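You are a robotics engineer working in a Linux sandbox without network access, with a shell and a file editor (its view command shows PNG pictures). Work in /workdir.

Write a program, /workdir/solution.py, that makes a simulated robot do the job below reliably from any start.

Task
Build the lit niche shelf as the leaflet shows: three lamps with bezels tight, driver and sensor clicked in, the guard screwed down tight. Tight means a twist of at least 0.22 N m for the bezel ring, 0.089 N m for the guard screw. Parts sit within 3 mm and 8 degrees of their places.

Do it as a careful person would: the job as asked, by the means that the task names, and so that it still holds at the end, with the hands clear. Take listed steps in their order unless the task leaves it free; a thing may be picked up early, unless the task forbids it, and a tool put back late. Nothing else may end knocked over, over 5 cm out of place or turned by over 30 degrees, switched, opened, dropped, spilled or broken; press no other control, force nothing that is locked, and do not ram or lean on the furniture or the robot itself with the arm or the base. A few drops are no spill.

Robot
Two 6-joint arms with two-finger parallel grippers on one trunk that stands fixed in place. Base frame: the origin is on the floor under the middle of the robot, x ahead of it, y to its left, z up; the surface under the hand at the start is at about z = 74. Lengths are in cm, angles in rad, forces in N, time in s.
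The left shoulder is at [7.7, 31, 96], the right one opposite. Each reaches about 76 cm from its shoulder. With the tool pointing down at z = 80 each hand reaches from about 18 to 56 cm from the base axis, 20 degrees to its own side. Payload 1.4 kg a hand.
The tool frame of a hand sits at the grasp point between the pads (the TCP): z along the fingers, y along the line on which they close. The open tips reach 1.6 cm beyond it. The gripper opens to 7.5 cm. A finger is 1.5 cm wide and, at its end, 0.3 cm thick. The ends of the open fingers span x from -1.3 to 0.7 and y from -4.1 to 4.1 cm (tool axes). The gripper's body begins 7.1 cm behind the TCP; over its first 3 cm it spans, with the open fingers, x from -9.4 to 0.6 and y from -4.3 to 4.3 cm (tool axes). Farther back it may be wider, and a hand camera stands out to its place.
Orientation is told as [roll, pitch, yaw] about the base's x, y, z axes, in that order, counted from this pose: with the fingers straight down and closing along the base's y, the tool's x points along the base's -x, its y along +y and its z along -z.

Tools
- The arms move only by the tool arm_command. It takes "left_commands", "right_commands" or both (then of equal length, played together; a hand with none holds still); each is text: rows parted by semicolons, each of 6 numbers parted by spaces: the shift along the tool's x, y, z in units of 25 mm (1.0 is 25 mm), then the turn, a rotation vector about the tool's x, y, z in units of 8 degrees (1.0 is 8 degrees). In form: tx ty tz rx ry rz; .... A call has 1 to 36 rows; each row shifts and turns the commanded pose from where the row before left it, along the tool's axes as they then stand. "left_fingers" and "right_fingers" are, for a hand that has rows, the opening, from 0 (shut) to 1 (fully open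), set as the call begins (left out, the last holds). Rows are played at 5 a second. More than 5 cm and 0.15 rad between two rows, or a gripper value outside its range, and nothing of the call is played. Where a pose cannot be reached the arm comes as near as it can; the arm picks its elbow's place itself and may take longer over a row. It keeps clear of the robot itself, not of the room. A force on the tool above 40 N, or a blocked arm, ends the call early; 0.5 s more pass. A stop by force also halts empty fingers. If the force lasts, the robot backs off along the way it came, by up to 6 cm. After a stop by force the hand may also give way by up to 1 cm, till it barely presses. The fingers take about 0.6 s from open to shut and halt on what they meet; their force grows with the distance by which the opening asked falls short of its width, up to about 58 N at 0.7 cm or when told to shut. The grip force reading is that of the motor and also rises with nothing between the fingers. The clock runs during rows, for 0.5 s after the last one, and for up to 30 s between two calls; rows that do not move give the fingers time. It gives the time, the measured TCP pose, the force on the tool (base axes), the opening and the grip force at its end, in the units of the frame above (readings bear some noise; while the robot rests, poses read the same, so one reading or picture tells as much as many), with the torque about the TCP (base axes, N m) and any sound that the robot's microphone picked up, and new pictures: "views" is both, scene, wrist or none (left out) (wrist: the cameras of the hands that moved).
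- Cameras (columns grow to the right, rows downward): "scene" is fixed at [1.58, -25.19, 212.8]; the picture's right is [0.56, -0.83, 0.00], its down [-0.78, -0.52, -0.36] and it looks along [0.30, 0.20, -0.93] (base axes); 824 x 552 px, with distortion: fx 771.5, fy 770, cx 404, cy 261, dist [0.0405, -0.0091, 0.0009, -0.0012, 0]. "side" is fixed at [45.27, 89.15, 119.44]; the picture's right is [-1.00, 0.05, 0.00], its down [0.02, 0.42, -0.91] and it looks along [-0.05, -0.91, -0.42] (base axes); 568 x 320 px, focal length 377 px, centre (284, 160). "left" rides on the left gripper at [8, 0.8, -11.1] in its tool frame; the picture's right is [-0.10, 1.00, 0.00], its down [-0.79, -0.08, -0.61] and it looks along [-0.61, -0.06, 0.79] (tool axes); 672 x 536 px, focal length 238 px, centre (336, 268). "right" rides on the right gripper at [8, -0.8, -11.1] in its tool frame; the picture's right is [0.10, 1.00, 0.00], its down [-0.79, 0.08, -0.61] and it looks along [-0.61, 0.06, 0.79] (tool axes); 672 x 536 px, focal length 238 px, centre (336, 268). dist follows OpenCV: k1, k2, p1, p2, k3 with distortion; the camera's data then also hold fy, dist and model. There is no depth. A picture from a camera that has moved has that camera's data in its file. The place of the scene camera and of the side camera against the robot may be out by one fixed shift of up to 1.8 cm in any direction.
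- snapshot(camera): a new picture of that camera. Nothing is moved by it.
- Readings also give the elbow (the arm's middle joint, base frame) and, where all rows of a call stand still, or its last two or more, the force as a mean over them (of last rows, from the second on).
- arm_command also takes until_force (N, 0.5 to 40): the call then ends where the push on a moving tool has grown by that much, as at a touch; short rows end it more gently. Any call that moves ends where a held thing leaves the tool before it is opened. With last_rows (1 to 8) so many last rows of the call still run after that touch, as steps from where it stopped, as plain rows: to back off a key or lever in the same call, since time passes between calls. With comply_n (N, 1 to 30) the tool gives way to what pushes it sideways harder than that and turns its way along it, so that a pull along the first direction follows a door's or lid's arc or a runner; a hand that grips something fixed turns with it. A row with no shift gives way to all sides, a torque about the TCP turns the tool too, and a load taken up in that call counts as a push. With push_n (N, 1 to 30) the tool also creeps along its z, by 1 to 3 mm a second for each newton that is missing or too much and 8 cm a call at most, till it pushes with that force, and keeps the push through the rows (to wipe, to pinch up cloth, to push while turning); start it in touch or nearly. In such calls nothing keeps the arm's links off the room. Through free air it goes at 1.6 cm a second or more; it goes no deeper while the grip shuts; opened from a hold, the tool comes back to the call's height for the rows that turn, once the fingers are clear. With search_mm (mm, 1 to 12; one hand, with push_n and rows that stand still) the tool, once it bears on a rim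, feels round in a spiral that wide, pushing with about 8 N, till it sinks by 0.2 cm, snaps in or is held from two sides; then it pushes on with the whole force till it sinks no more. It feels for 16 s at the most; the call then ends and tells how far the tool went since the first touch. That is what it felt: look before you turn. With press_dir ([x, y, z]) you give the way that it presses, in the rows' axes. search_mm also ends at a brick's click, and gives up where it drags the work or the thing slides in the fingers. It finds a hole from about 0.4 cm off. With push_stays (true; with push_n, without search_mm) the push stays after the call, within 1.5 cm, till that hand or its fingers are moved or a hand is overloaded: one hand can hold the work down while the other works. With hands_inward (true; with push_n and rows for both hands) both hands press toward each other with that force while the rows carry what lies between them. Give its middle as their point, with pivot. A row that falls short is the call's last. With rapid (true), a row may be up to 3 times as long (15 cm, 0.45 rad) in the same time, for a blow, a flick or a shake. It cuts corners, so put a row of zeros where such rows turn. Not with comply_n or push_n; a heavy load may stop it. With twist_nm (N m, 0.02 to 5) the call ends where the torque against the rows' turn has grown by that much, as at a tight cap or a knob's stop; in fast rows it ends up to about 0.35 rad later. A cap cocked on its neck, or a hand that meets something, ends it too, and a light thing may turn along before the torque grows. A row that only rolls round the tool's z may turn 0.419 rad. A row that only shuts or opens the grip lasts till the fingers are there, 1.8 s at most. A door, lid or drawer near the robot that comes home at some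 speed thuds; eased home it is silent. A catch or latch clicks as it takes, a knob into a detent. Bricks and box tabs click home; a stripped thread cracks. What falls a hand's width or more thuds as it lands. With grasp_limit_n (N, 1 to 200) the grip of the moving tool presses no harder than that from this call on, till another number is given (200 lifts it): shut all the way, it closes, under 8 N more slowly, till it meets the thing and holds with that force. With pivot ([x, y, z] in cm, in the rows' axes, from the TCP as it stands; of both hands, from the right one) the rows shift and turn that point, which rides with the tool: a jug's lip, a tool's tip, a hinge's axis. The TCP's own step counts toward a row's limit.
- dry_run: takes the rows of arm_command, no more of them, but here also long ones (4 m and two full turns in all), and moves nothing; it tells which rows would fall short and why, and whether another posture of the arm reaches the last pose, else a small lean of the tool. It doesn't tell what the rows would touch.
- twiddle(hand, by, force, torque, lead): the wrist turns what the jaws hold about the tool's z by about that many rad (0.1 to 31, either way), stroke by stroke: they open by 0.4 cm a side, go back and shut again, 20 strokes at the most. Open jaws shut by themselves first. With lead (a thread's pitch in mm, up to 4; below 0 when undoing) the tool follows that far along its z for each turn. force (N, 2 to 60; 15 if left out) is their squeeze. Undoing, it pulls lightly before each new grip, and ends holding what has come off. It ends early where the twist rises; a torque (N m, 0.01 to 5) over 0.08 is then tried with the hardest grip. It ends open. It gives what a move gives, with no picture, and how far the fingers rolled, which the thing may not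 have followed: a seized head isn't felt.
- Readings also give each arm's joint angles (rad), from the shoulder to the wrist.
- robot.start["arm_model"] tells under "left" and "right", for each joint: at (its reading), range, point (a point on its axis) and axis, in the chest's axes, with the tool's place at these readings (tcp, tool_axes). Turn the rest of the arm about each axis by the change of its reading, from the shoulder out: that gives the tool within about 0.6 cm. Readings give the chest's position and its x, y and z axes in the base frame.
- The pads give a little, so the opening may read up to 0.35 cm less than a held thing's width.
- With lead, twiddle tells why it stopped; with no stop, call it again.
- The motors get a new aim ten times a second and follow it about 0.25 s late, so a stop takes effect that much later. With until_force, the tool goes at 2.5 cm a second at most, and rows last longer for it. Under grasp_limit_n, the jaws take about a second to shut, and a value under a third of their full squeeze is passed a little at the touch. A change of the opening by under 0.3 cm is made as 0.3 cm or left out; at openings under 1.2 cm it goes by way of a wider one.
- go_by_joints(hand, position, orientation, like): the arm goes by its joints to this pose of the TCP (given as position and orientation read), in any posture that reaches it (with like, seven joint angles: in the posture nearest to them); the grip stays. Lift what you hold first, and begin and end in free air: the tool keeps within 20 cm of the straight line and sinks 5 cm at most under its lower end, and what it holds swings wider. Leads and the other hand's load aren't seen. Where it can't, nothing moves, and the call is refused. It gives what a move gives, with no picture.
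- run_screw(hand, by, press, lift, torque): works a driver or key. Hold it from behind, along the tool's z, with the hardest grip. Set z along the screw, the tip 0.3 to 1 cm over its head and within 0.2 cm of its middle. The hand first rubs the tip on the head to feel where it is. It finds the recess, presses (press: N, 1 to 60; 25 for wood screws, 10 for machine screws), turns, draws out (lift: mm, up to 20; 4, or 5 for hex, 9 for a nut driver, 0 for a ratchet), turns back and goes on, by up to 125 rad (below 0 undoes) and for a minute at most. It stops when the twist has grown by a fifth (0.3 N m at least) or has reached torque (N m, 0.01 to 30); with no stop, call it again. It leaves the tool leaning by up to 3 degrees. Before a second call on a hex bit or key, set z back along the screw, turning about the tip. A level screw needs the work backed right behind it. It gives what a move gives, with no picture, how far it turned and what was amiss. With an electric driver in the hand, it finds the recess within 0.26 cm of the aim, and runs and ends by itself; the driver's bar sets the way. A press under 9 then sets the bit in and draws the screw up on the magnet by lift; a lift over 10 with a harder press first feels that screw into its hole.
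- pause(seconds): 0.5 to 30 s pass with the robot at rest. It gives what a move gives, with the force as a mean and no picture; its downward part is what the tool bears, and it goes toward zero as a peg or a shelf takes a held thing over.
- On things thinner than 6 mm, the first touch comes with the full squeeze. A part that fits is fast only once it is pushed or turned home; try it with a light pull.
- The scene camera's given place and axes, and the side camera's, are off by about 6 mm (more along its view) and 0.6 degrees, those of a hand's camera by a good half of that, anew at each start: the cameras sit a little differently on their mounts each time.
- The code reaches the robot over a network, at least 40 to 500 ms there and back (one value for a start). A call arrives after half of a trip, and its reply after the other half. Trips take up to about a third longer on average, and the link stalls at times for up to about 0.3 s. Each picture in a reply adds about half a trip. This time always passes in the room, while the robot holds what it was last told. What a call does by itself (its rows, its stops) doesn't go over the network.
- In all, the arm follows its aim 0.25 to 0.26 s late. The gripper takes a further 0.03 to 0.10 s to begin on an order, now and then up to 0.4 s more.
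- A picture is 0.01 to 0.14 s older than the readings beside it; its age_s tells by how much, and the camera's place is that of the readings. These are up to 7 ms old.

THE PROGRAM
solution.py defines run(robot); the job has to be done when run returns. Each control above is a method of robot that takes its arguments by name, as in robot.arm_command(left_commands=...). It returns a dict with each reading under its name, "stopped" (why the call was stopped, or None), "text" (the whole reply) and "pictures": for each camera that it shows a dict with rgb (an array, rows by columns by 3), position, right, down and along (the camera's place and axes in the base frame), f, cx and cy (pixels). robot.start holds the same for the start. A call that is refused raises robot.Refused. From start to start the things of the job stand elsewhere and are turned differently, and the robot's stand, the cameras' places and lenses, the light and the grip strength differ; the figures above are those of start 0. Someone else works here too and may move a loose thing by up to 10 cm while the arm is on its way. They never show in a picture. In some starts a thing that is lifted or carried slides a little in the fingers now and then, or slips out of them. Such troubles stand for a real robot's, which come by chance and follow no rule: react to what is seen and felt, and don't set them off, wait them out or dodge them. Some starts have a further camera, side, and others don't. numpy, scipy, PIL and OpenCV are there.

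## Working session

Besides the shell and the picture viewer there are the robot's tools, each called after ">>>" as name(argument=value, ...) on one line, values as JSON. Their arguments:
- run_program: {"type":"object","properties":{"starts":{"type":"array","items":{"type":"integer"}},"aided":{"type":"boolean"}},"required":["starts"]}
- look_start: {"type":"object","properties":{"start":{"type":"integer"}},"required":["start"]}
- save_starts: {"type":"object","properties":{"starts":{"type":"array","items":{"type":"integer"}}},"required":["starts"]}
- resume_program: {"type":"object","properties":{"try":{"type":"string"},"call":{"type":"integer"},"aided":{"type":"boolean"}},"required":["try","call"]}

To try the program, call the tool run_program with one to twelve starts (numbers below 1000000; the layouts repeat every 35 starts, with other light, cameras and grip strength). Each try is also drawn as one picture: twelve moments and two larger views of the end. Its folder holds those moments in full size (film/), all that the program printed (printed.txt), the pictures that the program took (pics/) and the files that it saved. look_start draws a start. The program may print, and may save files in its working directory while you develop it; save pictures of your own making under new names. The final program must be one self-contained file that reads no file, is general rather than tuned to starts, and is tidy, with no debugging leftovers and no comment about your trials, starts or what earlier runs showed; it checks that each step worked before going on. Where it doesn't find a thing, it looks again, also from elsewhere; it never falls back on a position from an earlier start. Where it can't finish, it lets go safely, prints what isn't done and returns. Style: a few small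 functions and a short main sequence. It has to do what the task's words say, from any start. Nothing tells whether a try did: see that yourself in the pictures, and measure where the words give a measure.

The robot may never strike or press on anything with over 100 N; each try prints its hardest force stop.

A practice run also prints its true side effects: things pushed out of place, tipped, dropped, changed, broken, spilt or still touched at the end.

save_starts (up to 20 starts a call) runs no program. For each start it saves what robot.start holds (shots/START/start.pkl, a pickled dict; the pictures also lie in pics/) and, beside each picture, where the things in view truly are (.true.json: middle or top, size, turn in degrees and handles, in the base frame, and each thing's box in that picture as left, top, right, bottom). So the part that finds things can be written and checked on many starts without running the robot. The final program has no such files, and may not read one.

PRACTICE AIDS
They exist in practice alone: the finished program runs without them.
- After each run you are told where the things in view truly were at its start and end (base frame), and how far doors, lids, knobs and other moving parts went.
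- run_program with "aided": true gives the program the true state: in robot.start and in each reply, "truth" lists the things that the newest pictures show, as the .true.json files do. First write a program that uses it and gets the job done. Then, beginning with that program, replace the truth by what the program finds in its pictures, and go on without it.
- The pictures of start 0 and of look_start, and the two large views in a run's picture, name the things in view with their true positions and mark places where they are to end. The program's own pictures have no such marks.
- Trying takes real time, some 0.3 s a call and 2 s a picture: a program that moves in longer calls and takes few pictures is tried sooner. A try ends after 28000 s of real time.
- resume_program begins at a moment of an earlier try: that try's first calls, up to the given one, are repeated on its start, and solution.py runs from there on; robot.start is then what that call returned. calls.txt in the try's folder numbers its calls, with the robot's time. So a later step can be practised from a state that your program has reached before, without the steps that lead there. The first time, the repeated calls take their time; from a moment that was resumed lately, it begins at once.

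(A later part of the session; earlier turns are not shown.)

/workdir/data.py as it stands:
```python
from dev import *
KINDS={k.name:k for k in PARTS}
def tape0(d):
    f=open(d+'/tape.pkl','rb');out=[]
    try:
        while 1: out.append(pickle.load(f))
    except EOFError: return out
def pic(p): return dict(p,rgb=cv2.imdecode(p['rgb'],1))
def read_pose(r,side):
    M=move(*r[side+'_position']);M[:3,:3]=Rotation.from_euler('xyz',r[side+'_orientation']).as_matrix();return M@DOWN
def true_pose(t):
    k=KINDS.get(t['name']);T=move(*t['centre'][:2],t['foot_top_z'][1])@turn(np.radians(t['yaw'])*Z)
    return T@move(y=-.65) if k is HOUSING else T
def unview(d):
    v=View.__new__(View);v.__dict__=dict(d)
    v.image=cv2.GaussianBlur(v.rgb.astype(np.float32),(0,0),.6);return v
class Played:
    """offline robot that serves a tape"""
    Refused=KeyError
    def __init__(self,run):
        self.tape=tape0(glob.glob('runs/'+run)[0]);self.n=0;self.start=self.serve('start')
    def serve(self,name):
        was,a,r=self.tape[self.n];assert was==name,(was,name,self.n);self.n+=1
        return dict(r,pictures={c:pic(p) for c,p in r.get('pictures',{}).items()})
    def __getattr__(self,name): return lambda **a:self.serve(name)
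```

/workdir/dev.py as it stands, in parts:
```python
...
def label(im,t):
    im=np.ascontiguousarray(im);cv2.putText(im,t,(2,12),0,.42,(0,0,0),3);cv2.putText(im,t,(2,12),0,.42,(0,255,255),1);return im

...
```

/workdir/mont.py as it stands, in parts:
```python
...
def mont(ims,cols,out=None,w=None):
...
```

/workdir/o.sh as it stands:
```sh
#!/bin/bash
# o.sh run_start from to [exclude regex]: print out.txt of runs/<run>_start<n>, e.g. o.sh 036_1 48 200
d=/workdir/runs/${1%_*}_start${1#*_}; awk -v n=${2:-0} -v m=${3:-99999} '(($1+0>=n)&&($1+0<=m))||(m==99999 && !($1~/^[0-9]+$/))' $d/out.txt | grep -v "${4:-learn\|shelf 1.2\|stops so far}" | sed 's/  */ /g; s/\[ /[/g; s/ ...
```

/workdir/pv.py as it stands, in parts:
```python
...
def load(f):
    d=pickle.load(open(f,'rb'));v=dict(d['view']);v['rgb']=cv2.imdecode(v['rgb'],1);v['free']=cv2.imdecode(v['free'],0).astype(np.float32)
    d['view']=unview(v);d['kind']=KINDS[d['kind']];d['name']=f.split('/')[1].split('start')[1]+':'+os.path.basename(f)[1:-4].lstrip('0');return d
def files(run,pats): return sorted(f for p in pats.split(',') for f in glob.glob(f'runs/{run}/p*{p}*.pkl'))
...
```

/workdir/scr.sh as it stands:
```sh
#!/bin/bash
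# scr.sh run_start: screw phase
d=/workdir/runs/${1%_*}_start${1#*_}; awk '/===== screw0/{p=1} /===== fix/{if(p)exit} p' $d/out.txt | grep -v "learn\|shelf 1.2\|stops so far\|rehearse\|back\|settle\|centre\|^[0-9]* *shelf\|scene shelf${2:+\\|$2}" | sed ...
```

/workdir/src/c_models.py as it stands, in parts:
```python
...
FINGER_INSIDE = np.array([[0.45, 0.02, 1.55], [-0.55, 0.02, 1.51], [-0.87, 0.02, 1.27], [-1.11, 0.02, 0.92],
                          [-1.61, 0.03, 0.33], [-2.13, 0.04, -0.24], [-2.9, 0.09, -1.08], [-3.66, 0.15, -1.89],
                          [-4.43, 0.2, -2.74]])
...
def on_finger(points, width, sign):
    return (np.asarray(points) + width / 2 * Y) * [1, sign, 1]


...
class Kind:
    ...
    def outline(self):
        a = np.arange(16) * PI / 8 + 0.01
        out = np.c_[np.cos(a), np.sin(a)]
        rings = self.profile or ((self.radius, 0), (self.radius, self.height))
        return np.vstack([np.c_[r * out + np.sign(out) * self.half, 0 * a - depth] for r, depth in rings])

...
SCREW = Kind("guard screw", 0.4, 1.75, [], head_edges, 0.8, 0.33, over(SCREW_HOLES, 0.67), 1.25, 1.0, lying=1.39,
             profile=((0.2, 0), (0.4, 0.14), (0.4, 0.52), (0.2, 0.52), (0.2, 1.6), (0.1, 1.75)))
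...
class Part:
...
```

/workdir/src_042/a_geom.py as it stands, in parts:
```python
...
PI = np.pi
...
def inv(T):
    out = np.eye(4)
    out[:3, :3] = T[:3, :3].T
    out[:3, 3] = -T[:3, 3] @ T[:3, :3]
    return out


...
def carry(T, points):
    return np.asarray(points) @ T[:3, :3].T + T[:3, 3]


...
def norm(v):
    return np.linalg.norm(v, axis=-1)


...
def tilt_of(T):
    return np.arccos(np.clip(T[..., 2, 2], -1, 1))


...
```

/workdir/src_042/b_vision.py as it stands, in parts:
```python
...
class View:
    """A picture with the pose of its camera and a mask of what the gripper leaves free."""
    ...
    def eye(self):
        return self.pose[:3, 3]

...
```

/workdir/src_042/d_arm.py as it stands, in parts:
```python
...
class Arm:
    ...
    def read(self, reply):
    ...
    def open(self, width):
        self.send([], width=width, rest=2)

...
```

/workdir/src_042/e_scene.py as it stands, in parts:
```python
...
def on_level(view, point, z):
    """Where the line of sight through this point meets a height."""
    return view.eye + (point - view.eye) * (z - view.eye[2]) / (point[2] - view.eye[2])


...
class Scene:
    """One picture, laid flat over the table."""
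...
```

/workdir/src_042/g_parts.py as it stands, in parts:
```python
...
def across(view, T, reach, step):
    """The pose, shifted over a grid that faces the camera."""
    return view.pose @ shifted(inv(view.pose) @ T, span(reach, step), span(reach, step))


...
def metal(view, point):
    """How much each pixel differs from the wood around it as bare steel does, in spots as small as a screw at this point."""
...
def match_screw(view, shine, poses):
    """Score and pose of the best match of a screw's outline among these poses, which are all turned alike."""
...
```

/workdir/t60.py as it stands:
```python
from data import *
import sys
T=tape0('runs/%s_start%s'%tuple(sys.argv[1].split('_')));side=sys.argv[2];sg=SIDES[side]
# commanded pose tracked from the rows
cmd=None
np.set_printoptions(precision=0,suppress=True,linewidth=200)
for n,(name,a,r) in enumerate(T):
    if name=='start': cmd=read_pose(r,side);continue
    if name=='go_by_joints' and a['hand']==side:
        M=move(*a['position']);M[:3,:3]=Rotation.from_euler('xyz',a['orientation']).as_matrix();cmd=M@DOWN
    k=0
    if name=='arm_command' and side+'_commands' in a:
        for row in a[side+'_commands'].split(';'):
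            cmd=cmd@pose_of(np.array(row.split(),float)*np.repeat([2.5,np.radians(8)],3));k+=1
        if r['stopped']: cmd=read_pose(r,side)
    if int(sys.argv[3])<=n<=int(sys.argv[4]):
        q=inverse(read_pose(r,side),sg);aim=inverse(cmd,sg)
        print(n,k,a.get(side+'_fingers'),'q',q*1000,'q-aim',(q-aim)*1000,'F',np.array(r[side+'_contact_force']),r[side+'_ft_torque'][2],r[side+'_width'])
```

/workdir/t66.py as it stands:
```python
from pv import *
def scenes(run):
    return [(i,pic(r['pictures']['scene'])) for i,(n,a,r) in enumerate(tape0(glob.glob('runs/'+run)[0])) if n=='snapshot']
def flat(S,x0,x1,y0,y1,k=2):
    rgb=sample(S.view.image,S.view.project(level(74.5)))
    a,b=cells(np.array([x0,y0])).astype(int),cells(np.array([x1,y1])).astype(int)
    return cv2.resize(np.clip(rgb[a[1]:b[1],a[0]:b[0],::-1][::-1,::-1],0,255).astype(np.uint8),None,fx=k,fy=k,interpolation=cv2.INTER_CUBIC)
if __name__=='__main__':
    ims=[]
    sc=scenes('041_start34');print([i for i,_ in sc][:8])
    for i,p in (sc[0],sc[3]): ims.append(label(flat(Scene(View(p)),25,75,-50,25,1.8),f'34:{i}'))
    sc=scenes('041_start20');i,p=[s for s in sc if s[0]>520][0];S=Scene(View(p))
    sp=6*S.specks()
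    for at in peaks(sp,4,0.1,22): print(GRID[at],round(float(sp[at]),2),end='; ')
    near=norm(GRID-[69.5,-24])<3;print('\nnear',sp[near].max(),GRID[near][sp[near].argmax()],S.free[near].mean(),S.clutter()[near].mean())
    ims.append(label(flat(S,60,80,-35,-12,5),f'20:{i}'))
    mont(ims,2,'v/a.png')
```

```bash
cd /workdir && for s in 22 5 11 19 24; do echo "== $s"; awk '/===== screw0/{p=1} p' runs/042_start$s/out.txt | awk '/===== fix/{q=1} q' | grep "centre\|TROUBLE\|##\|standing\|  !" | sed 's/  */ /g; s/\[ /[/g; s/ \]/]/g' | awk '/centre/{printf "%s:%s%s/%s ", $1,substr($3,1,1),$4,$NF; next} /standing/{printf "STAND %.1f,%.1f ", $3,$4; next} {print substr($0,1,70)}'; done; for s in 20 19 34; do echo "== $s"; ./scr.sh 042_$s "load\|track\|examine\|off seat\|lowered\|shut\|TROUBLE" 100 | grep -A2 "shove right.* \(75\|76\).* tilt [0-9]\.\|shove right.* tilt 1[0-9]\." | head -8; done
```

```text
== 22
1216:l24/89.6 1228:l24/89.5 1240:l24/89.4 1250:l24/89.1 1261:l24/89.3 1266:l24/89.0 1279:l24/89.0 1288:l24/89.2 1293:l24/89.1 1306:l24/88.8 1315:l24/89.0 1320:l24/88.8 1333:l24/88.9 STAND -0.8,-0.4 1356:l24/88.9 1367:l24/89.0 1374 ## fix OK 468
1378:r24/88.9 1392:r24/88.8 1401 TROUBLE the shelf is not where it was
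1424:r22/104.9 1438:r22/104.8 1449:r22/104.7 1460:r22/104.6 1471:r22/104.6 1482:r22/104.7 STAND 0.8,0.3 1507:r22/104.5 1518:r22/104.5 1520 ## fix OK 424
== 5
1183:r14/104.2 1197:r14/104.5 1210:r14/104.5 1222:r14/104.6 1234:r14/104.8 1239:r14/104.7 1253:r14/104.4 1264:r14/104.2 1274:r14/104.5 1283:r14/104.8 1293:r14/104.5 1302:r14/104.2 1307:r14/104.6 1321:r14/104.2 1326:r14/104.5 1340:r14/104.3 1351:r14/104.5 STAND 0.2,0.1 1376:r14/104.0 1387:r14/104.1 1392:r14/104.5 1406:r14/104.2 1409 ## fix OK 528
== 11
1020:r13/90.6 1034:r13/90.8 1044:r13/90.6 1052 ! 2515.5 right ['stopped in row 4 (right hand): the force on the 
1055:r13/90.6 1068:r13/90.5 1079:r13/90.5 1089:r13/90.6 1099:r13/90.6 1110:r13/90.5 1121:r13/90.7 1133:r13/90.6 1147:r13/90.6 1159:r13/90.5 STAND -0.6,-0.7 1183:r13/90.3 1194:r13/90.4 1205:r13/90.4 1212 ## fix OK 466
1214:r23/90.6 1229:r23/90.6 1237 TROUBLE the fingers did not get the guard screw
1262:l13/-161.5 1266 TROUBLE the fingers did not get the guard screw
1274:l13/-161.5 1278 TROUBLE the fingers did not get the guard screw
1284 ## fix FAILED the fingers did not get the guard screw
== 19
1419:r11/81.0 1435:r11/81.2 1446:r11/81.2 1457:r11/81.4 1468:r11/81.5 1472 ! 3634.6 right ['stopped in row 3 (right hand): the force on the 
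1475:r11/81.0 1484:r11/81.1 1495:r11/81.3 1506:r11/81.4 1510 ! 3716.3 right ['stopped in row 11 (right hand): the force on the
1513:r11/81.4 1522:r11/81.3 1533:r11/81.3 1544:r11/81.9 1555:r11/81.3 1566:r11/81.5 1577:r11/81.6 1588:r11/81.3 STAND -0.7,-0.9 1614:r11/81.7 1625:r11/81.5 1636:r11/81.5 1647:r11/81.5 1654 ## fix OK 532
1656:r24/81.5 1670:r24/81.5 1672 TROUBLE the fingers did not get the guard screw
1694:r21/107.9 1708:r21/107.9  try: persist(rig, step, *a, **k); say('##', name, 'OK', round(now(rig
== 24
1088:l23/88.0 1102:l23/88.1 1114:l23/88.2 1125:l23/88.1 1136:l23/87.9 1147:l23/88.0 1158:l23/88.0 STAND 0.2,0.5 1187:l23/87.7 1198:l23/87.7 1205:l23/87.8 1210 ## fix OK 364
1212:l13/87.6 1226:l13/87.6 1236:l13/87.6 1246:l13/87.6 1256:l13/87.6 1267:l13/87.6 1278:l13/87.7 1289:l13/87.7 1299:l13/87.7 1309:l13/87.7 1320:l13/87.7 1331:l13/87.8 1342:l13/87.7 STAND 0.1,0.4 1367 TROUBLE the shelf is not where it was
1387 TROUBLE no hand can turn there
1393 TROUBLE no hand can turn there
1394 ## fix FAILED no hand can turn there
== 20
 864 shove right [45.7 -35.9 75.6] [0. 4.3 0.] 0.3 tilt 0.0 lean 0.0
 867 shove down [0.7 -0.7 4.5]
 868 shove end [3.1 -28.1 -1.]
== 19
 975 shove right [53.5 -46. 75.6] [0. 4.3 0.] 1.1 tilt 0.0 lean 0.0
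 978 shove down [-0.3 0.4 4.4]
 979 shove end [0.9 -21. -0.8]
== 34
1207 shove right [34. -33.4 75.6] [4.3 0. 0.] 0.9 tilt 0.0 lean 0.0
1210 shove down [1. 0.5 4.8]
1211 shove end [-33.9 1.3 -0.7]
```

```bash
cd /workdir && ./o.sh 042_22 1392 1401; python3 t60.py 042_22 right 1393 1401; ./o.sh 042_11 1229 1237;  python3 t60.py 042_11 right 1230 1237; ./o.sh 042_24 1353 1367; python3 t60.py 042_24 left 1358 1367
```

```text
1392 centre right 24 [329.6 54.8 785.4] 88.8
1393 back [2.3 -0.6]
1394 stroke 6.0 0.8 39.4 [1. -1.1 1.]
1395 end 3.0 0.8 39.0 [-4.1 0.9 0.4] twists [11]
1397 back [0.7 -3.2]
1398 back [-3.6 2.1]
1399 back [-4.5 3.2]
1401 shelf 3 111 0.17
1401 TROUBLE the shelf is not where it was
1393 27 None q [ 1035.   791.  1499.   813.  1591. -1792.] q-aim [ -3.   0. -11.   2.  16.   6.] F [-4. -5.  1.] 0.03 1.29
1394 4 0.0 q [ 1036.   790.  1500.   818.  1588. -1793.] q-aim [ -2.  -1. -10.   6.  13.   6.] F [1. 0. 1.] 0.02 0.8
1395 24 None q [ 860.  925. 1250.  937. 1577. 1002.] q-aim [  1.  -9. -19.  17.  -8. -11.] F [-4. -6.  3.] 0.12 0.8
1396 2 0.17333333333333334 q [ 862.  920. 1257.  931. 1579. 1002.] q-aim [ 1. -6. -3.  3.  1.  4.] F [0. 0. 2.] -0.03 1.29
1397 27 None q [ 1036.   789.  1501.   824.  1591. -1787.] q-aim [ -4.  -1. -10.  13.  17.  10.] F [2. 1. 2.] -0.01 1.29
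1398 9 None q [ 1044.   797.  1482.   837.  1574. -1785.] q-aim [  2.   2. -20.  22.  -1.   9.] F [1. 1. 0.] -0.02 1.29
1399 9 None q [ 1041.   793.  1488.   830.  1566. -1792.] q-aim [  3.  -2. -14.  15.  -9.   7.] F [2. 5. 2.] 0.02 1.29
1400 5 None q [ 1038.   743.  1428.   955.  1565. -1794.] q-aim [ -1.  13. -10.   7.  -3.   1.] F [ 1.  1. -2.] -0.02 1.29
1401 1 None q [ 1039.   743.  1428.   956.  1565. -1794.] q-aim [  0.  13. -10.   8.  -3.   1.] F [ 0.  0. -0.] -0.02 1.29
1229 centre right 23 [330.2 34.6 785.2] 90.6
1230 back [2.4 -0.6]
1232 stroke 5.7 0.78 44.6 [2. -1.4 1.3]
1233 end 2.9 0.81 44.9 [-4.8 0.5 1.6] twists [47]
1235 back [8.6 -10.2]
1236 back [-2.1 -0.3]
1237 stroke 8.6 0.0 29.0 [-3.7 -0.8 1.]
1237 TROUBLE the fingers did not get the guard screw
1230 26 None q [  970.   770.  1551.   849.  1546. -1821.] q-aim [  2. -13.  24. -26.  21.  -3.] F [1. 1. 2.] -0.02 1.27
1231 4 0.0 q [  968.   768.  1553.   851.  1545. -1831.] q-aim [ -1. -15.  26. -23.  20. -12.] F [1. 0. 0.] -0.05 0.81
1232 2 0.0 q [  970.   766.  1559.   845.  1547. -1827.] q-aim [  1. -18.  32. -29.  22.  -9.] F [1. 2. 1.] -0.01 0.78
1233 23 None q [ 798.  899. 1310.  965. 1532.  818.] q-aim [  6. -31.  25. -16.  -5. -47.] F [7. 5. 2.] 0.37 0.81
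1234 2 0.17333333333333334 q [ 796.  902. 1304.  974. 1530.  811.] q-aim [  1. -24.  36. -19.   1. -11.] F [2. 0. 0.] -0.03 1.29
1235 26 None q [  952.   771.  1551.   846.  1558. -1730.] q-aim [-20. -11.  21. -27.  33.  86.] F [ 0. -2.  1.] -0.95 1.29
1236 9 None q [  980.   772.  1548.   862.  1547. -1815.] q-aim [  1. -12.  22. -13.  22.  -7.] F [0. 1. 1.] -0.03 1.29
1237 4 0.0 q [  981.   769.  1552.   863.  1543. -1816.] q-aim [  2. -15.  27. -12.  18.  -8.] F [1. 2. 1.] -0.02 0.0
1353 rehearse [2.2 1.1 1.3 -0.1 -0.3 0.7]
1354 standing 0.1280984001620311 0.3910120399051209
1357 rehearse [0.1 1.4 2.2 -0.3 -0. 0.7]
1358 rehearse [1. 0.9 0.8 -0.1 0.1 0.5]
1360 stroke 37.4 0.8 38.0 [0.8 -0.1 1.5]
1361 end 1.6 0.8 37.9 [-1.2 1. 1.3] twists [28]
1363 back [2.4 -10.7]
1364 back [4.1 -2.9]
1365 back [4.9 0.2]
1367 shelf 3 111 0.23
1367 TROUBLE the shelf is not where it was
1358 11 None q [ 350.  331. 2187.  617. 1529. 1793.] q-aim [-14. -13.  -4.  17.  -6.  11.] F [ 0. -0.  1.] -0.02 1.29
1359 19 None q [ 354.  389. 2211.  533. 1530. 1797.] q-aim [-13. -16.  -5.  20.  -7.  16.] F [0. 1. 2.] 0.01 1.29
1360 4 0.0 q [ 355.  388. 2211.  536. 1533. 1798.] q-aim [-11. -17.  -6.  23.  -3.  17.] F [0. 0. 4.] -0.02 0.8
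1361 13 None q [ 448.  542. 1960.  640. 1530.  348.] q-aim [-17. -20.  -8.  34.  -7.  28.] F [-0. -0.  4.] 0.11 0.8
1362 2 0.17333333333333334 q [ 449.  542. 1959.  642. 1535.  353.] q-aim [-14. -12.  -6.  28.  -0.  12.] F [-0.  0.  1.] 0.04 1.29
1363 16 None q [ 372.  398. 2199.  511. 1516. 1734.] q-aim [  5.  -6. -17.  -2. -20. -47.] F [ 1. -2. -0.] -0.52 1.33
1364 9 None q [ 348.  387. 2220.  504. 1517. 1791.] q-aim [ -3. -10. -11.  -4. -19.  25.] F [-0.  0.  0.] -0.03 1.29
1365 9 None q [ 338.  379. 2231.  492. 1519. 1784.] q-aim [-10. -12.  -8. -13. -18.  21.] F [ 2. -1. -1.] 0.0 1.29
1366 4 None q [ 332.  263. 2198.  651. 1524. 1776.] q-aim [-3. -4. -2. 16.  1. 19.] F [ 1.  0. -2.] 0.0 1.29
1367 1 None q [ 330.  263. 2197.  654. 1523. 1776.] q-aim [-4. -4. -3. 19.  0. 19.] F [ 0. -0. -1.] 0.05 1.29
```

```bash
cd /workdir && for s in 22 11 19 24; do echo "== $s"; awk '/===== screw0/{p=1} p' runs/042_start$s/out.txt | awk '/===== fix/{q=1} q' | grep " end \|standing\|##" | sed 's/[][]//g' | awk '/twists/{printf "%s ", $NF; next} /standing/{printf "| "; next} {print ""}'; done; echo; grep -h "back" runs/042_start{22,5,11,19,24}/out.txt | sed 's/[][]//g' | awk '{r=sqrt($3*$3+$4*$4); n++; if(r>2.5)a++; if(r>5)b++} END{print n,a,b}'; grep -h "fix\|bezel" runs/042_start*/out.txt | grep -c "## fix OK"; for s in 22 5 11 19 24 0 7 13 15 20 31 34; do echo -n "$s: "; awk '/===== sensor0/{exit} 1' runs/042_start$s/out.txt | grep centre | awk '{printf "%.0f ",$NF}'; echo; done
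```

```text
== 22
10 20 11 13 21 17 16 14 14 16 15 15 19 | 12 20 16 20 
9 11 11 11 15 15 10 11 13 13 12 10 11 | 14 14 12 19 

== 11
60 16 25 20 25 27 20 15 7 27 17 26 20 22 26 24 25 21 24 25 27 27 27 | 20 31 32 28 23 29 33 
38 24 47 

== 19
22 15 19 23 25 4 18 18 11 18 13 13 9 9 8 16 18 19 17 12 10 10 9 16 13 12 12 | 11 16 16 19 19 20 22 19 
10 18 21 24 
== 24
6 24 10 6 10 11 4 14 18 14 12 18 8 | 21 21 20 26 
22 26 26 25 19 22 20 22 23 30 23 31 22 24 23 27 23 29 30 25 25 26 27 34 | 28 


300 70 27
65
22: 90 90 90 90 90 89 90 90 90 
5: 91 91 91 90 90 90 90 91 91 
11: 91 91 91 91 91 91 91 91 91 
19: 81 81 81 81 81 81 
24: 88 88 88 88 88 88 88 88 88 
0: 92 92 92 92 91 91 92 92 91 
7: 92 92 92 92 91 92 92 92 92 
13: 88 88 88 88 88 88 
15: 92 92 92 92 92 92 92 92 92 
20: 92 92 92 92 92 92 92 92 92 
31: 89 89 89 89 89 89 89 89 89 
34: 92 92 91 
```

```bash
cd /workdir && cat > t73.py <<'E'
from pv import *
import re
np.set_printoptions(precision=1,suppress=True)
for s in (22,24,5,31,11,19,20,34,0,7,13,15):
    run=f'042_start{s}';T=tape0('runs/'+run);L=open(f'runs/{run}/out.txt').read().split('\n');fs=files(run,'high_screw')
    i0=[i for i,l in enumerate(L) if '===== screw0' in l]
    if not i0: continue
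    for i,l in enumerate(L):
        if i<i0[0] or 'lowered' not in l: continue
        c=int(l.split()[0]);two=[f for f in fs if int(os.path.basename(f)[1:5])<c][-2:];ds=[load(f) for f in two];d=ds[1]
        if d['pose'][2,2]>.9: continue
        n=int(os.path.basename(two[1])[1:5]);H=d['hand']@inv(read_pose(T[n][2],d['side']))@read_pose(T[c][2],d['side'])
        P=carry(H,np.vstack([on_finger(np.r_[FINGER_INSIDE[:3],[[.53,.3,1.55]]],2.5,k) for k in (1,-1)]))
        rays=[]
        for e in ds:
            _,M=match_screw(e['view'],metal(e['view'],Part(SCREW,e['pose']).middle),across(e['view'],e['pose'],1.4,.04));rays.append((e['view'].eye,M[:3,3]))
        A=np.vstack([np.eye(3)-np.outer(p-e,p-e)/norm(p-e)**2 for e,p in rays]);b=np.concatenate([B@p for B,(e,p) in zip(np.split(A,2),rays)])
        x=np.linalg.lstsq(A,b,rcond=None)[0];rest=M[2,3]-carry(M,SCREW.outline())[:,2].min()
        st=[k for k in L[:i] if 'settle' in k][-1];z=float(re.findall(r'[\d.]+',st)[-1])
        res=[k for k in L[i+1:i+3] if 'shut' in k];w=res[0].split()[2] if res else 'met'
        rel=carry(inv(H),on_level(d['view'],rays[1][1],P[:,2].min()+rest)+.33*(-M[:3,2]))
        print(s,c,d['side'][0],'r',round(norm(abs(x[:2])-[6,30])),'tilt',round(np.degrees(PI-tilt_of(H))),'lean',round(np.degrees(H[2,1])),'skew',round(np.degrees(np.arcsin(abs(H[:3,1]@M[:3,2])))),'| used %.2f tri %.2f touch %.2f'%(z-rest,x[2]-rest,P[:,2].min()),'head',(10*(rel-[.12,0,1.3])),w)
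E
python3 t73.py
```

```text
22 883 r r 47 tilt 44 lean 0 skew 0 | used 75.01 tri 75.05 touch 75.07 head [0.5 3.8 0.1] 0.78
22 1017 r r 67 tilt 51 lean -29 skew 0 | used 74.11 tri 74.16 touch 74.34 head [5.2 6.3 2.2] met
22 1101 r r 65 tilt 51 lean -15 skew 0 | used 74.01 tri 74.00 touch 74.40 head [ 5.4  3.8 -1. ] met
22 1157 r r 65 tilt 42 lean 0 skew 72 | used 74.81 tri 74.72 touch 74.59 head [-0.9  4.8  1.3] 0.82
22 1179 r r 39 tilt 50 lean -1 skew 0 | used 75.01 tri 75.08 touch 75.13 head [ 3.   3.7 -2.5] 0.82
24 905 r r 57 tilt 30 lean 0 skew 72 | used 74.91 tri 74.79 touch 75.29 head [ 6.5  3.3 -3.8] 0.0
24 925 r r 54 tilt 17 lean 0 skew 0 | used 74.91 tri 74.88 touch 74.98 head [-5.5  2.3  0.9] 0.77
24 948 r r 33 tilt 0 lean 0 skew 72 | used 73.81 tri 73.73 touch 74.02 head [ 0.8  4.6 -1.7] 1.65
24 970 r r 38 tilt 44 lean 0 skew 0 | used 75.01 tri 75.04 touch 74.85 head [ 0.9 -5.1 -0.3] 0.77
24 1021 r r 49 tilt 5 lean 0 skew 0 | used 74.91 tri 75.02 touch 75.28 head [-2.1  2.2 -1.2] 0.77
24 1044 r r 36 tilt 2 lean 0 skew 0 | used 74.01 tri 74.09 touch 74.51 head [-1.6  2.1 -1.9] 0.77
24 1069 l r 35 tilt 43 lean 0 skew 0 | used 74.31 tri 74.45 touch 74.02 head [-3.2 -5.1  3.5] 0.8
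5 869 r r 64 tilt 40 lean 0 skew 0 | used 74.31 tri 74.51 touch 74.17 head [-0.4  1.   0.8] 0.77
5 894 l r 48 tilt 51 lean 15 skew 0 | used 74.01 tri 73.97 touch 74.15 head [5.4 5.8 3. ] 0.77
5 942 r r 55 tilt 23 lean 0 skew 0 | used 74.81 tri 74.76 touch 74.93 head [ 2.7  1.8 -1.5] 0.8
5 967 l r 48 tilt 45 lean 15 skew 0 | used 74.01 tri 74.06 touch 73.85 head [2.9 5.8 5.3] 0.74
5 1007 r r 35 tilt 1 lean 0 skew 0 | used 75.01 tri 75.09 touch 74.88 head [ 2.8 -0.3 -1.8] 0.78
5 1033 l r 28 tilt 43 lean 0 skew 0 | used 74.91 tri 74.86 touch 74.52 head [-4.9  1.7  5.2] 0.78
5 1086 l r 48 tilt 44 lean 0 skew 0 | used 75.51 tri 75.52 touch 75.66 head [ 0.8  9.1 -0.2] 0.78
5 1131 l r 47 tilt 44 lean 0 skew 0 | used 74.81 tri 74.70 touch 74.83 head [0.4 9.1 0.2] 0.78
31 1018 r r 56 tilt 44 lean 0 skew 0 | used 74.31 tri 74.45 touch 73.99 head [-2.1 -1.7  2.6] 0.8
31 1058 r r 50 tilt 49 lean 0 skew 0 | used 74.31 tri 74.39 touch 74.21 head [ 0.2 -3.5  0.7] 0.8
11 859 r r 66 tilt 51 lean -15 skew 0 | used 74.11 tri 74.28 touch 74.43 head [3.2 4.4 1.4] met
11 890 r r 47 tilt 1 lean 0 skew 0 | used 74.91 tri 75.01 touch 75.34 head [ 0.1  4.  -1.8] 0.79
11 913 r r 39 tilt 44 lean 0 skew 0 | used 75.01 tri 75.07 touch 75.14 head [-3.1  1.   3.6] 0.78
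11 999 r r 64 tilt 50 lean 0 skew 0 | used 74.81 tri 74.78 touch 74.56 head [-3.1  0.6  4.3] 0.74
19 905 r r 66 tilt 48 lean 0 skew 72 | used 74.81 tri 74.71 touch 74.21 head [-5.5  3.1  6.8] 0.0
19 937 r r 65 tilt 42 lean 0 skew 72 | used 74.71 tri 74.67 touch 74.19 head [-4.8  3.3  4.8] 0.0
19 963 r r 47 tilt 5 lean 0 skew 0 | used 74.71 tri 74.51 touch 74.88 head [ 1.6  1.7 -1.6] 0.0
19 994 r r 47 tilt 0 lean 0 skew 72 | used 73.91 tri 73.90 touch 73.87 head [-0.3  3.  -1.7] 1.66
19 1017 r r 38 tilt 44 lean 0 skew 0 | used 75.11 tri 75.16 touch 74.82 head [-1.6 -2.5  2.1] 0.78
19 1086 r r 65 tilt 42 lean 0 skew 80 | used 74.81 tri 74.72 touch 74.46 head [-1.3  4.1  1.6] 0.0
19 1118 r r 67 tilt 47 lean 0 skew 0 | used 74.91 tri 74.84 touch 74.61 head [-1.4  0.1  2.1] 0.25
19 1360 r r 65 tilt 42 lean 0 skew 58 | used 74.21 tri 74.36 touch 74.29 head [0.2 4.3 0.3] 0.81
19 1383 l r 43 tilt 44 lean 0 skew 0 | used 75.11 tri 75.21 touch 75.22 head [-1.   5.1  1.5] 0.78
20 884 r r 35 tilt 2 lean 0 skew 0 | used 74.21 tri 74.50 touch 74.83 head [ 1.6  0.7 -1.8] 0.0
20 903 r r 35 tilt 29 lean 0 skew 0 | used 74.01 tri 74.10 touch 74.74 head [ 4.6  0.4 -2.6] met
20 922 r r 65 tilt 42 lean 0 skew 72 | used 74.71 tri 74.59 touch 73.96 head [-6.2 -6.9  6.1] 0.0
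20 954 r r 66 tilt 42 lean 0 skew 44 | used 74.71 tri 74.68 touch 74.30 head [-6.4 -4.7  6.2] 0.0
20 974 r r 66 tilt 47 lean 0 skew 0 | used 74.81 tri 74.84 touch 74.62 head [-0.8 -2.5  1.6] 0.27
20 996 l r 44 tilt 44 lean 0 skew 0 | used 73.91 tri 73.90 touch 74.41 head [ 3.7 16.5 -3.1] 0.8
20 1081 r r 35 tilt 0 lean 0 skew 44 | used 74.01 tri 74.12 touch 74.82 head [-0.5 -0.7 -1.7] met
20 1144 r r 35 tilt 0 lean 0 skew 44 | used 74.01 tri 74.01 touch 74.72 head [-1.   3.7 -1.8] met
20 1201 r r 35 tilt 0 lean 0 skew 72 | used 74.01 tri 74.00 touch 73.86 head [-2.3  1.8 -1.7] 1.63
20 1227 l r 34 tilt 43 lean -1 skew 0 | used 76.51 tri 76.43 touch 76.21 head [-11.2   4.5  11.3] 0.76
34 1026 r r 65 tilt 42 lean -1 skew 80 | used 74.31 tri 74.42 touch 74.18 head [-1.8 -2.   2.4] 0.0
34 1046 r r 33 tilt 2 lean 0 skew 0 | used 74.21 tri 74.34 touch 74.72 head [ 1.5 -0.9 -1.8] met
34 1064 r r 33 tilt 28 lean 0 skew 0 | used 74.21 tri 74.32 touch 74.81 head [ 2.2 -1.2 -1.4] met
34 1145 r r 32 tilt 47 lean 15 skew 1 | used 74.31 tri 74.36 touch 74.17 head [ 2.9 -4.1  1.8] 0.0
34 1269 r r 31 tilt 45 lean 0 skew 0 | used 74.11 tri 74.15 touch 74.29 head [0.4 3.1 0.2] 0.77
34 1342 r r 46 tilt 50 lean 0 skew 0 | used 74.11 tri 74.24 touch 74.10 head [-1.4 -4.3  2.4] 0.8
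34 1448 r r 67 tilt 48 lean 0 skew 58 | used 74.71 tri 74.66 touch 74.42 head [-4.9 -1.9  6.2] 0.0
34 1548 r r 67 tilt 48 lean 0 skew 72 | used 74.21 tri 74.25 touch 74.21 head [-0.5  3.2  1.4] 0.28
34 1574 l r 36 tilt 43 lean 0 skew 0 | used 74.91 tri 74.94 touch 74.77 head [-4.3 -2.1  4.6] 0.77
0 1120 r r 43 tilt 45 lean 0 skew 0 | used 75.11 tri 75.24 touch 75.42 head [ 4.8  0.2 -4.2] 0.24
0 1141 r r 43 tilt 52 lean -28 skew 2 | used 75.21 tri 75.42 touch 75.31 head [12.8  2.5 -2.7] met
0 1182 r r 53 tilt 11 lean 0 skew 0 | used 75.71 tri 75.71 touch 75.94 head [ 1.1  0.3 -1.3] 0.78
0 1205 r r 45 tilt 44 lean 0 skew 0 | used 75.01 tri 75.13 touch 75.08 head [-1.5 -0.4  2. ] 0.75
0 1305 r r 43 tilt 53 lean 30 skew 1 | used 75.01 tri 75.07 touch 75.07 head [  7.5 -10.3  -3.4] met
0 1370 r r 43 tilt 2 lean 0 skew 0 | used 75.11 tri 75.43 touch 75.09 head [-1.  -0.1 -1.6] 0.78
0 1395 l r 34 tilt 43 lean 0 skew 0 | used 75.61 tri 75.61 touch 75.16 head [-5.9  0.4  6.2] 0.09
0 1414 r r 37 tilt 2 lean 0 skew 0 | used 74.91 tri 74.91 touch 74.91 head [-2.2 -0.1 -1.8] 0.78
0 1438 l r 43 tilt 44 lean 0 skew 0 | used 74.01 tri 74.06 touch 74.26 head [0.4 4.9 0.2] 0.78
7 904 r r 55 tilt 31 lean 0 skew 58 | used 74.81 tri 74.82 touch 74.75 head [ 2.1  6.7 -1.3] 0.29
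7 927 r r 47 tilt 47 lean 16 skew 1 | used 74.91 tri 74.98 touch 75.09 head [10.6 -3.6 -5.4] met
7 946 r r 47 tilt 2 lean 0 skew 0 | used 74.81 tri 74.69 touch 74.96 head [ 2.5  1.2 -1.7] 0.8
7 969 r r 38 tilt 44 lean 0 skew 0 | used 75.01 tri 75.01 touch 75.02 head [-4.4  1.8  4.7] 0.8
7 998 r r 47 tilt 44 lean 0 skew 0 | used 74.21 tri 74.25 touch 74.26 head [-3.6  3.6  4. ] 0.8
7 1044 r r 48 tilt 50 lean 0 skew 0 | used 74.11 tri 74.09 touch 74.16 head [-1.4  3.1  2.5] 0.78
7 1118 r r 44 tilt 50 lean 0 skew 0 | used 74.11 tri 74.14 touch 74.20 head [-2.4  2.5  3.6] 0.78
7 1193 r r 46 tilt 49 lean 0 skew 0 | used 74.11 tri 74.13 touch 74.21 head [-3.9  0.8  5.3] 0.82
7 1267 r r 38 tilt 51 lean -1 skew 0 | used 74.91 tri 74.96 touch 74.88 head [-2.1  4.3  3.5] 0.8
13 796 r r 44 tilt 44 lean 0 skew 0 | used 75.11 tri 75.20 touch 75.83 head [ 5.9 11.5 -5.1] 0.79
13 847 r r 28 tilt 2 lean 0 skew 0 | used 74.21 tri 74.51 touch 74.47 head [ 8.6 -0.  -1.8] 0.77
15 842 r r 64 tilt 42 lean 0 skew 44 | used 75.01 tri 75.02 touch 74.73 head [-2.4  4.2  2.7] 0.0
15 866 r r 41 tilt 44 lean 0 skew 0 | used 75.01 tri 75.09 touch 74.88 head [-3.9 -2.1  4.5] 0.78
15 1065 r r 63 tilt 34 lean 14 skew 0 | used 74.11 tri 74.28 touch 74.37 head [4.8 2.6 2.4] met
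15 1120 r r 63 tilt 42 lean 0 skew 72 | used 74.21 tri 74.40 touch 74.40 head [-0.7  4.3  1.1] 0.3
15 1145 l r 37 tilt 44 lean 0 skew 0 | used 74.91 tri 74.95 touch 74.83 head [-0.3 -1.4  1. ] 0.78
```

```bash
cd /workdir && cat > t74.py <<'E'
from t66 import *
ims=[]
for s,c,x,y in ((7,1028,50,-35),(19,979,52,-44),(20,868,43,-35),(34,1211,36,-38)):
    sc=scenes(f'042_start{s}');a=[p for i,p in sc if i<c][-1];b=[p for i,p in sc if i>c][0]
    for p in (a,b): ims.append(label(flat(Scene(View(p)),x-9,x+9,y-9,y+9,3.6),f'{s}'))
mont(ims,4,'v/a.png')
for s,c in ((7,1028),(19,979),(20,868),(34,1211)):
    T=tape0(f'runs/042_start{s}');print(s,T[c][2]['right_contact_force'],[t['name'] for t in T[0][2]['truth'] if 'niche' not in t['name'] and t['name'] not in KINDS][:8])
E
rm -f v/a.png; python3 t74.py
```

```text
7 [-6.4, -2.3, 3.1] []
19 [2.5, -4.2, 0.8] []
20 [0.0, -6.4, 5.6] []
34 [-5.1, -2.2, 5.3] []
```

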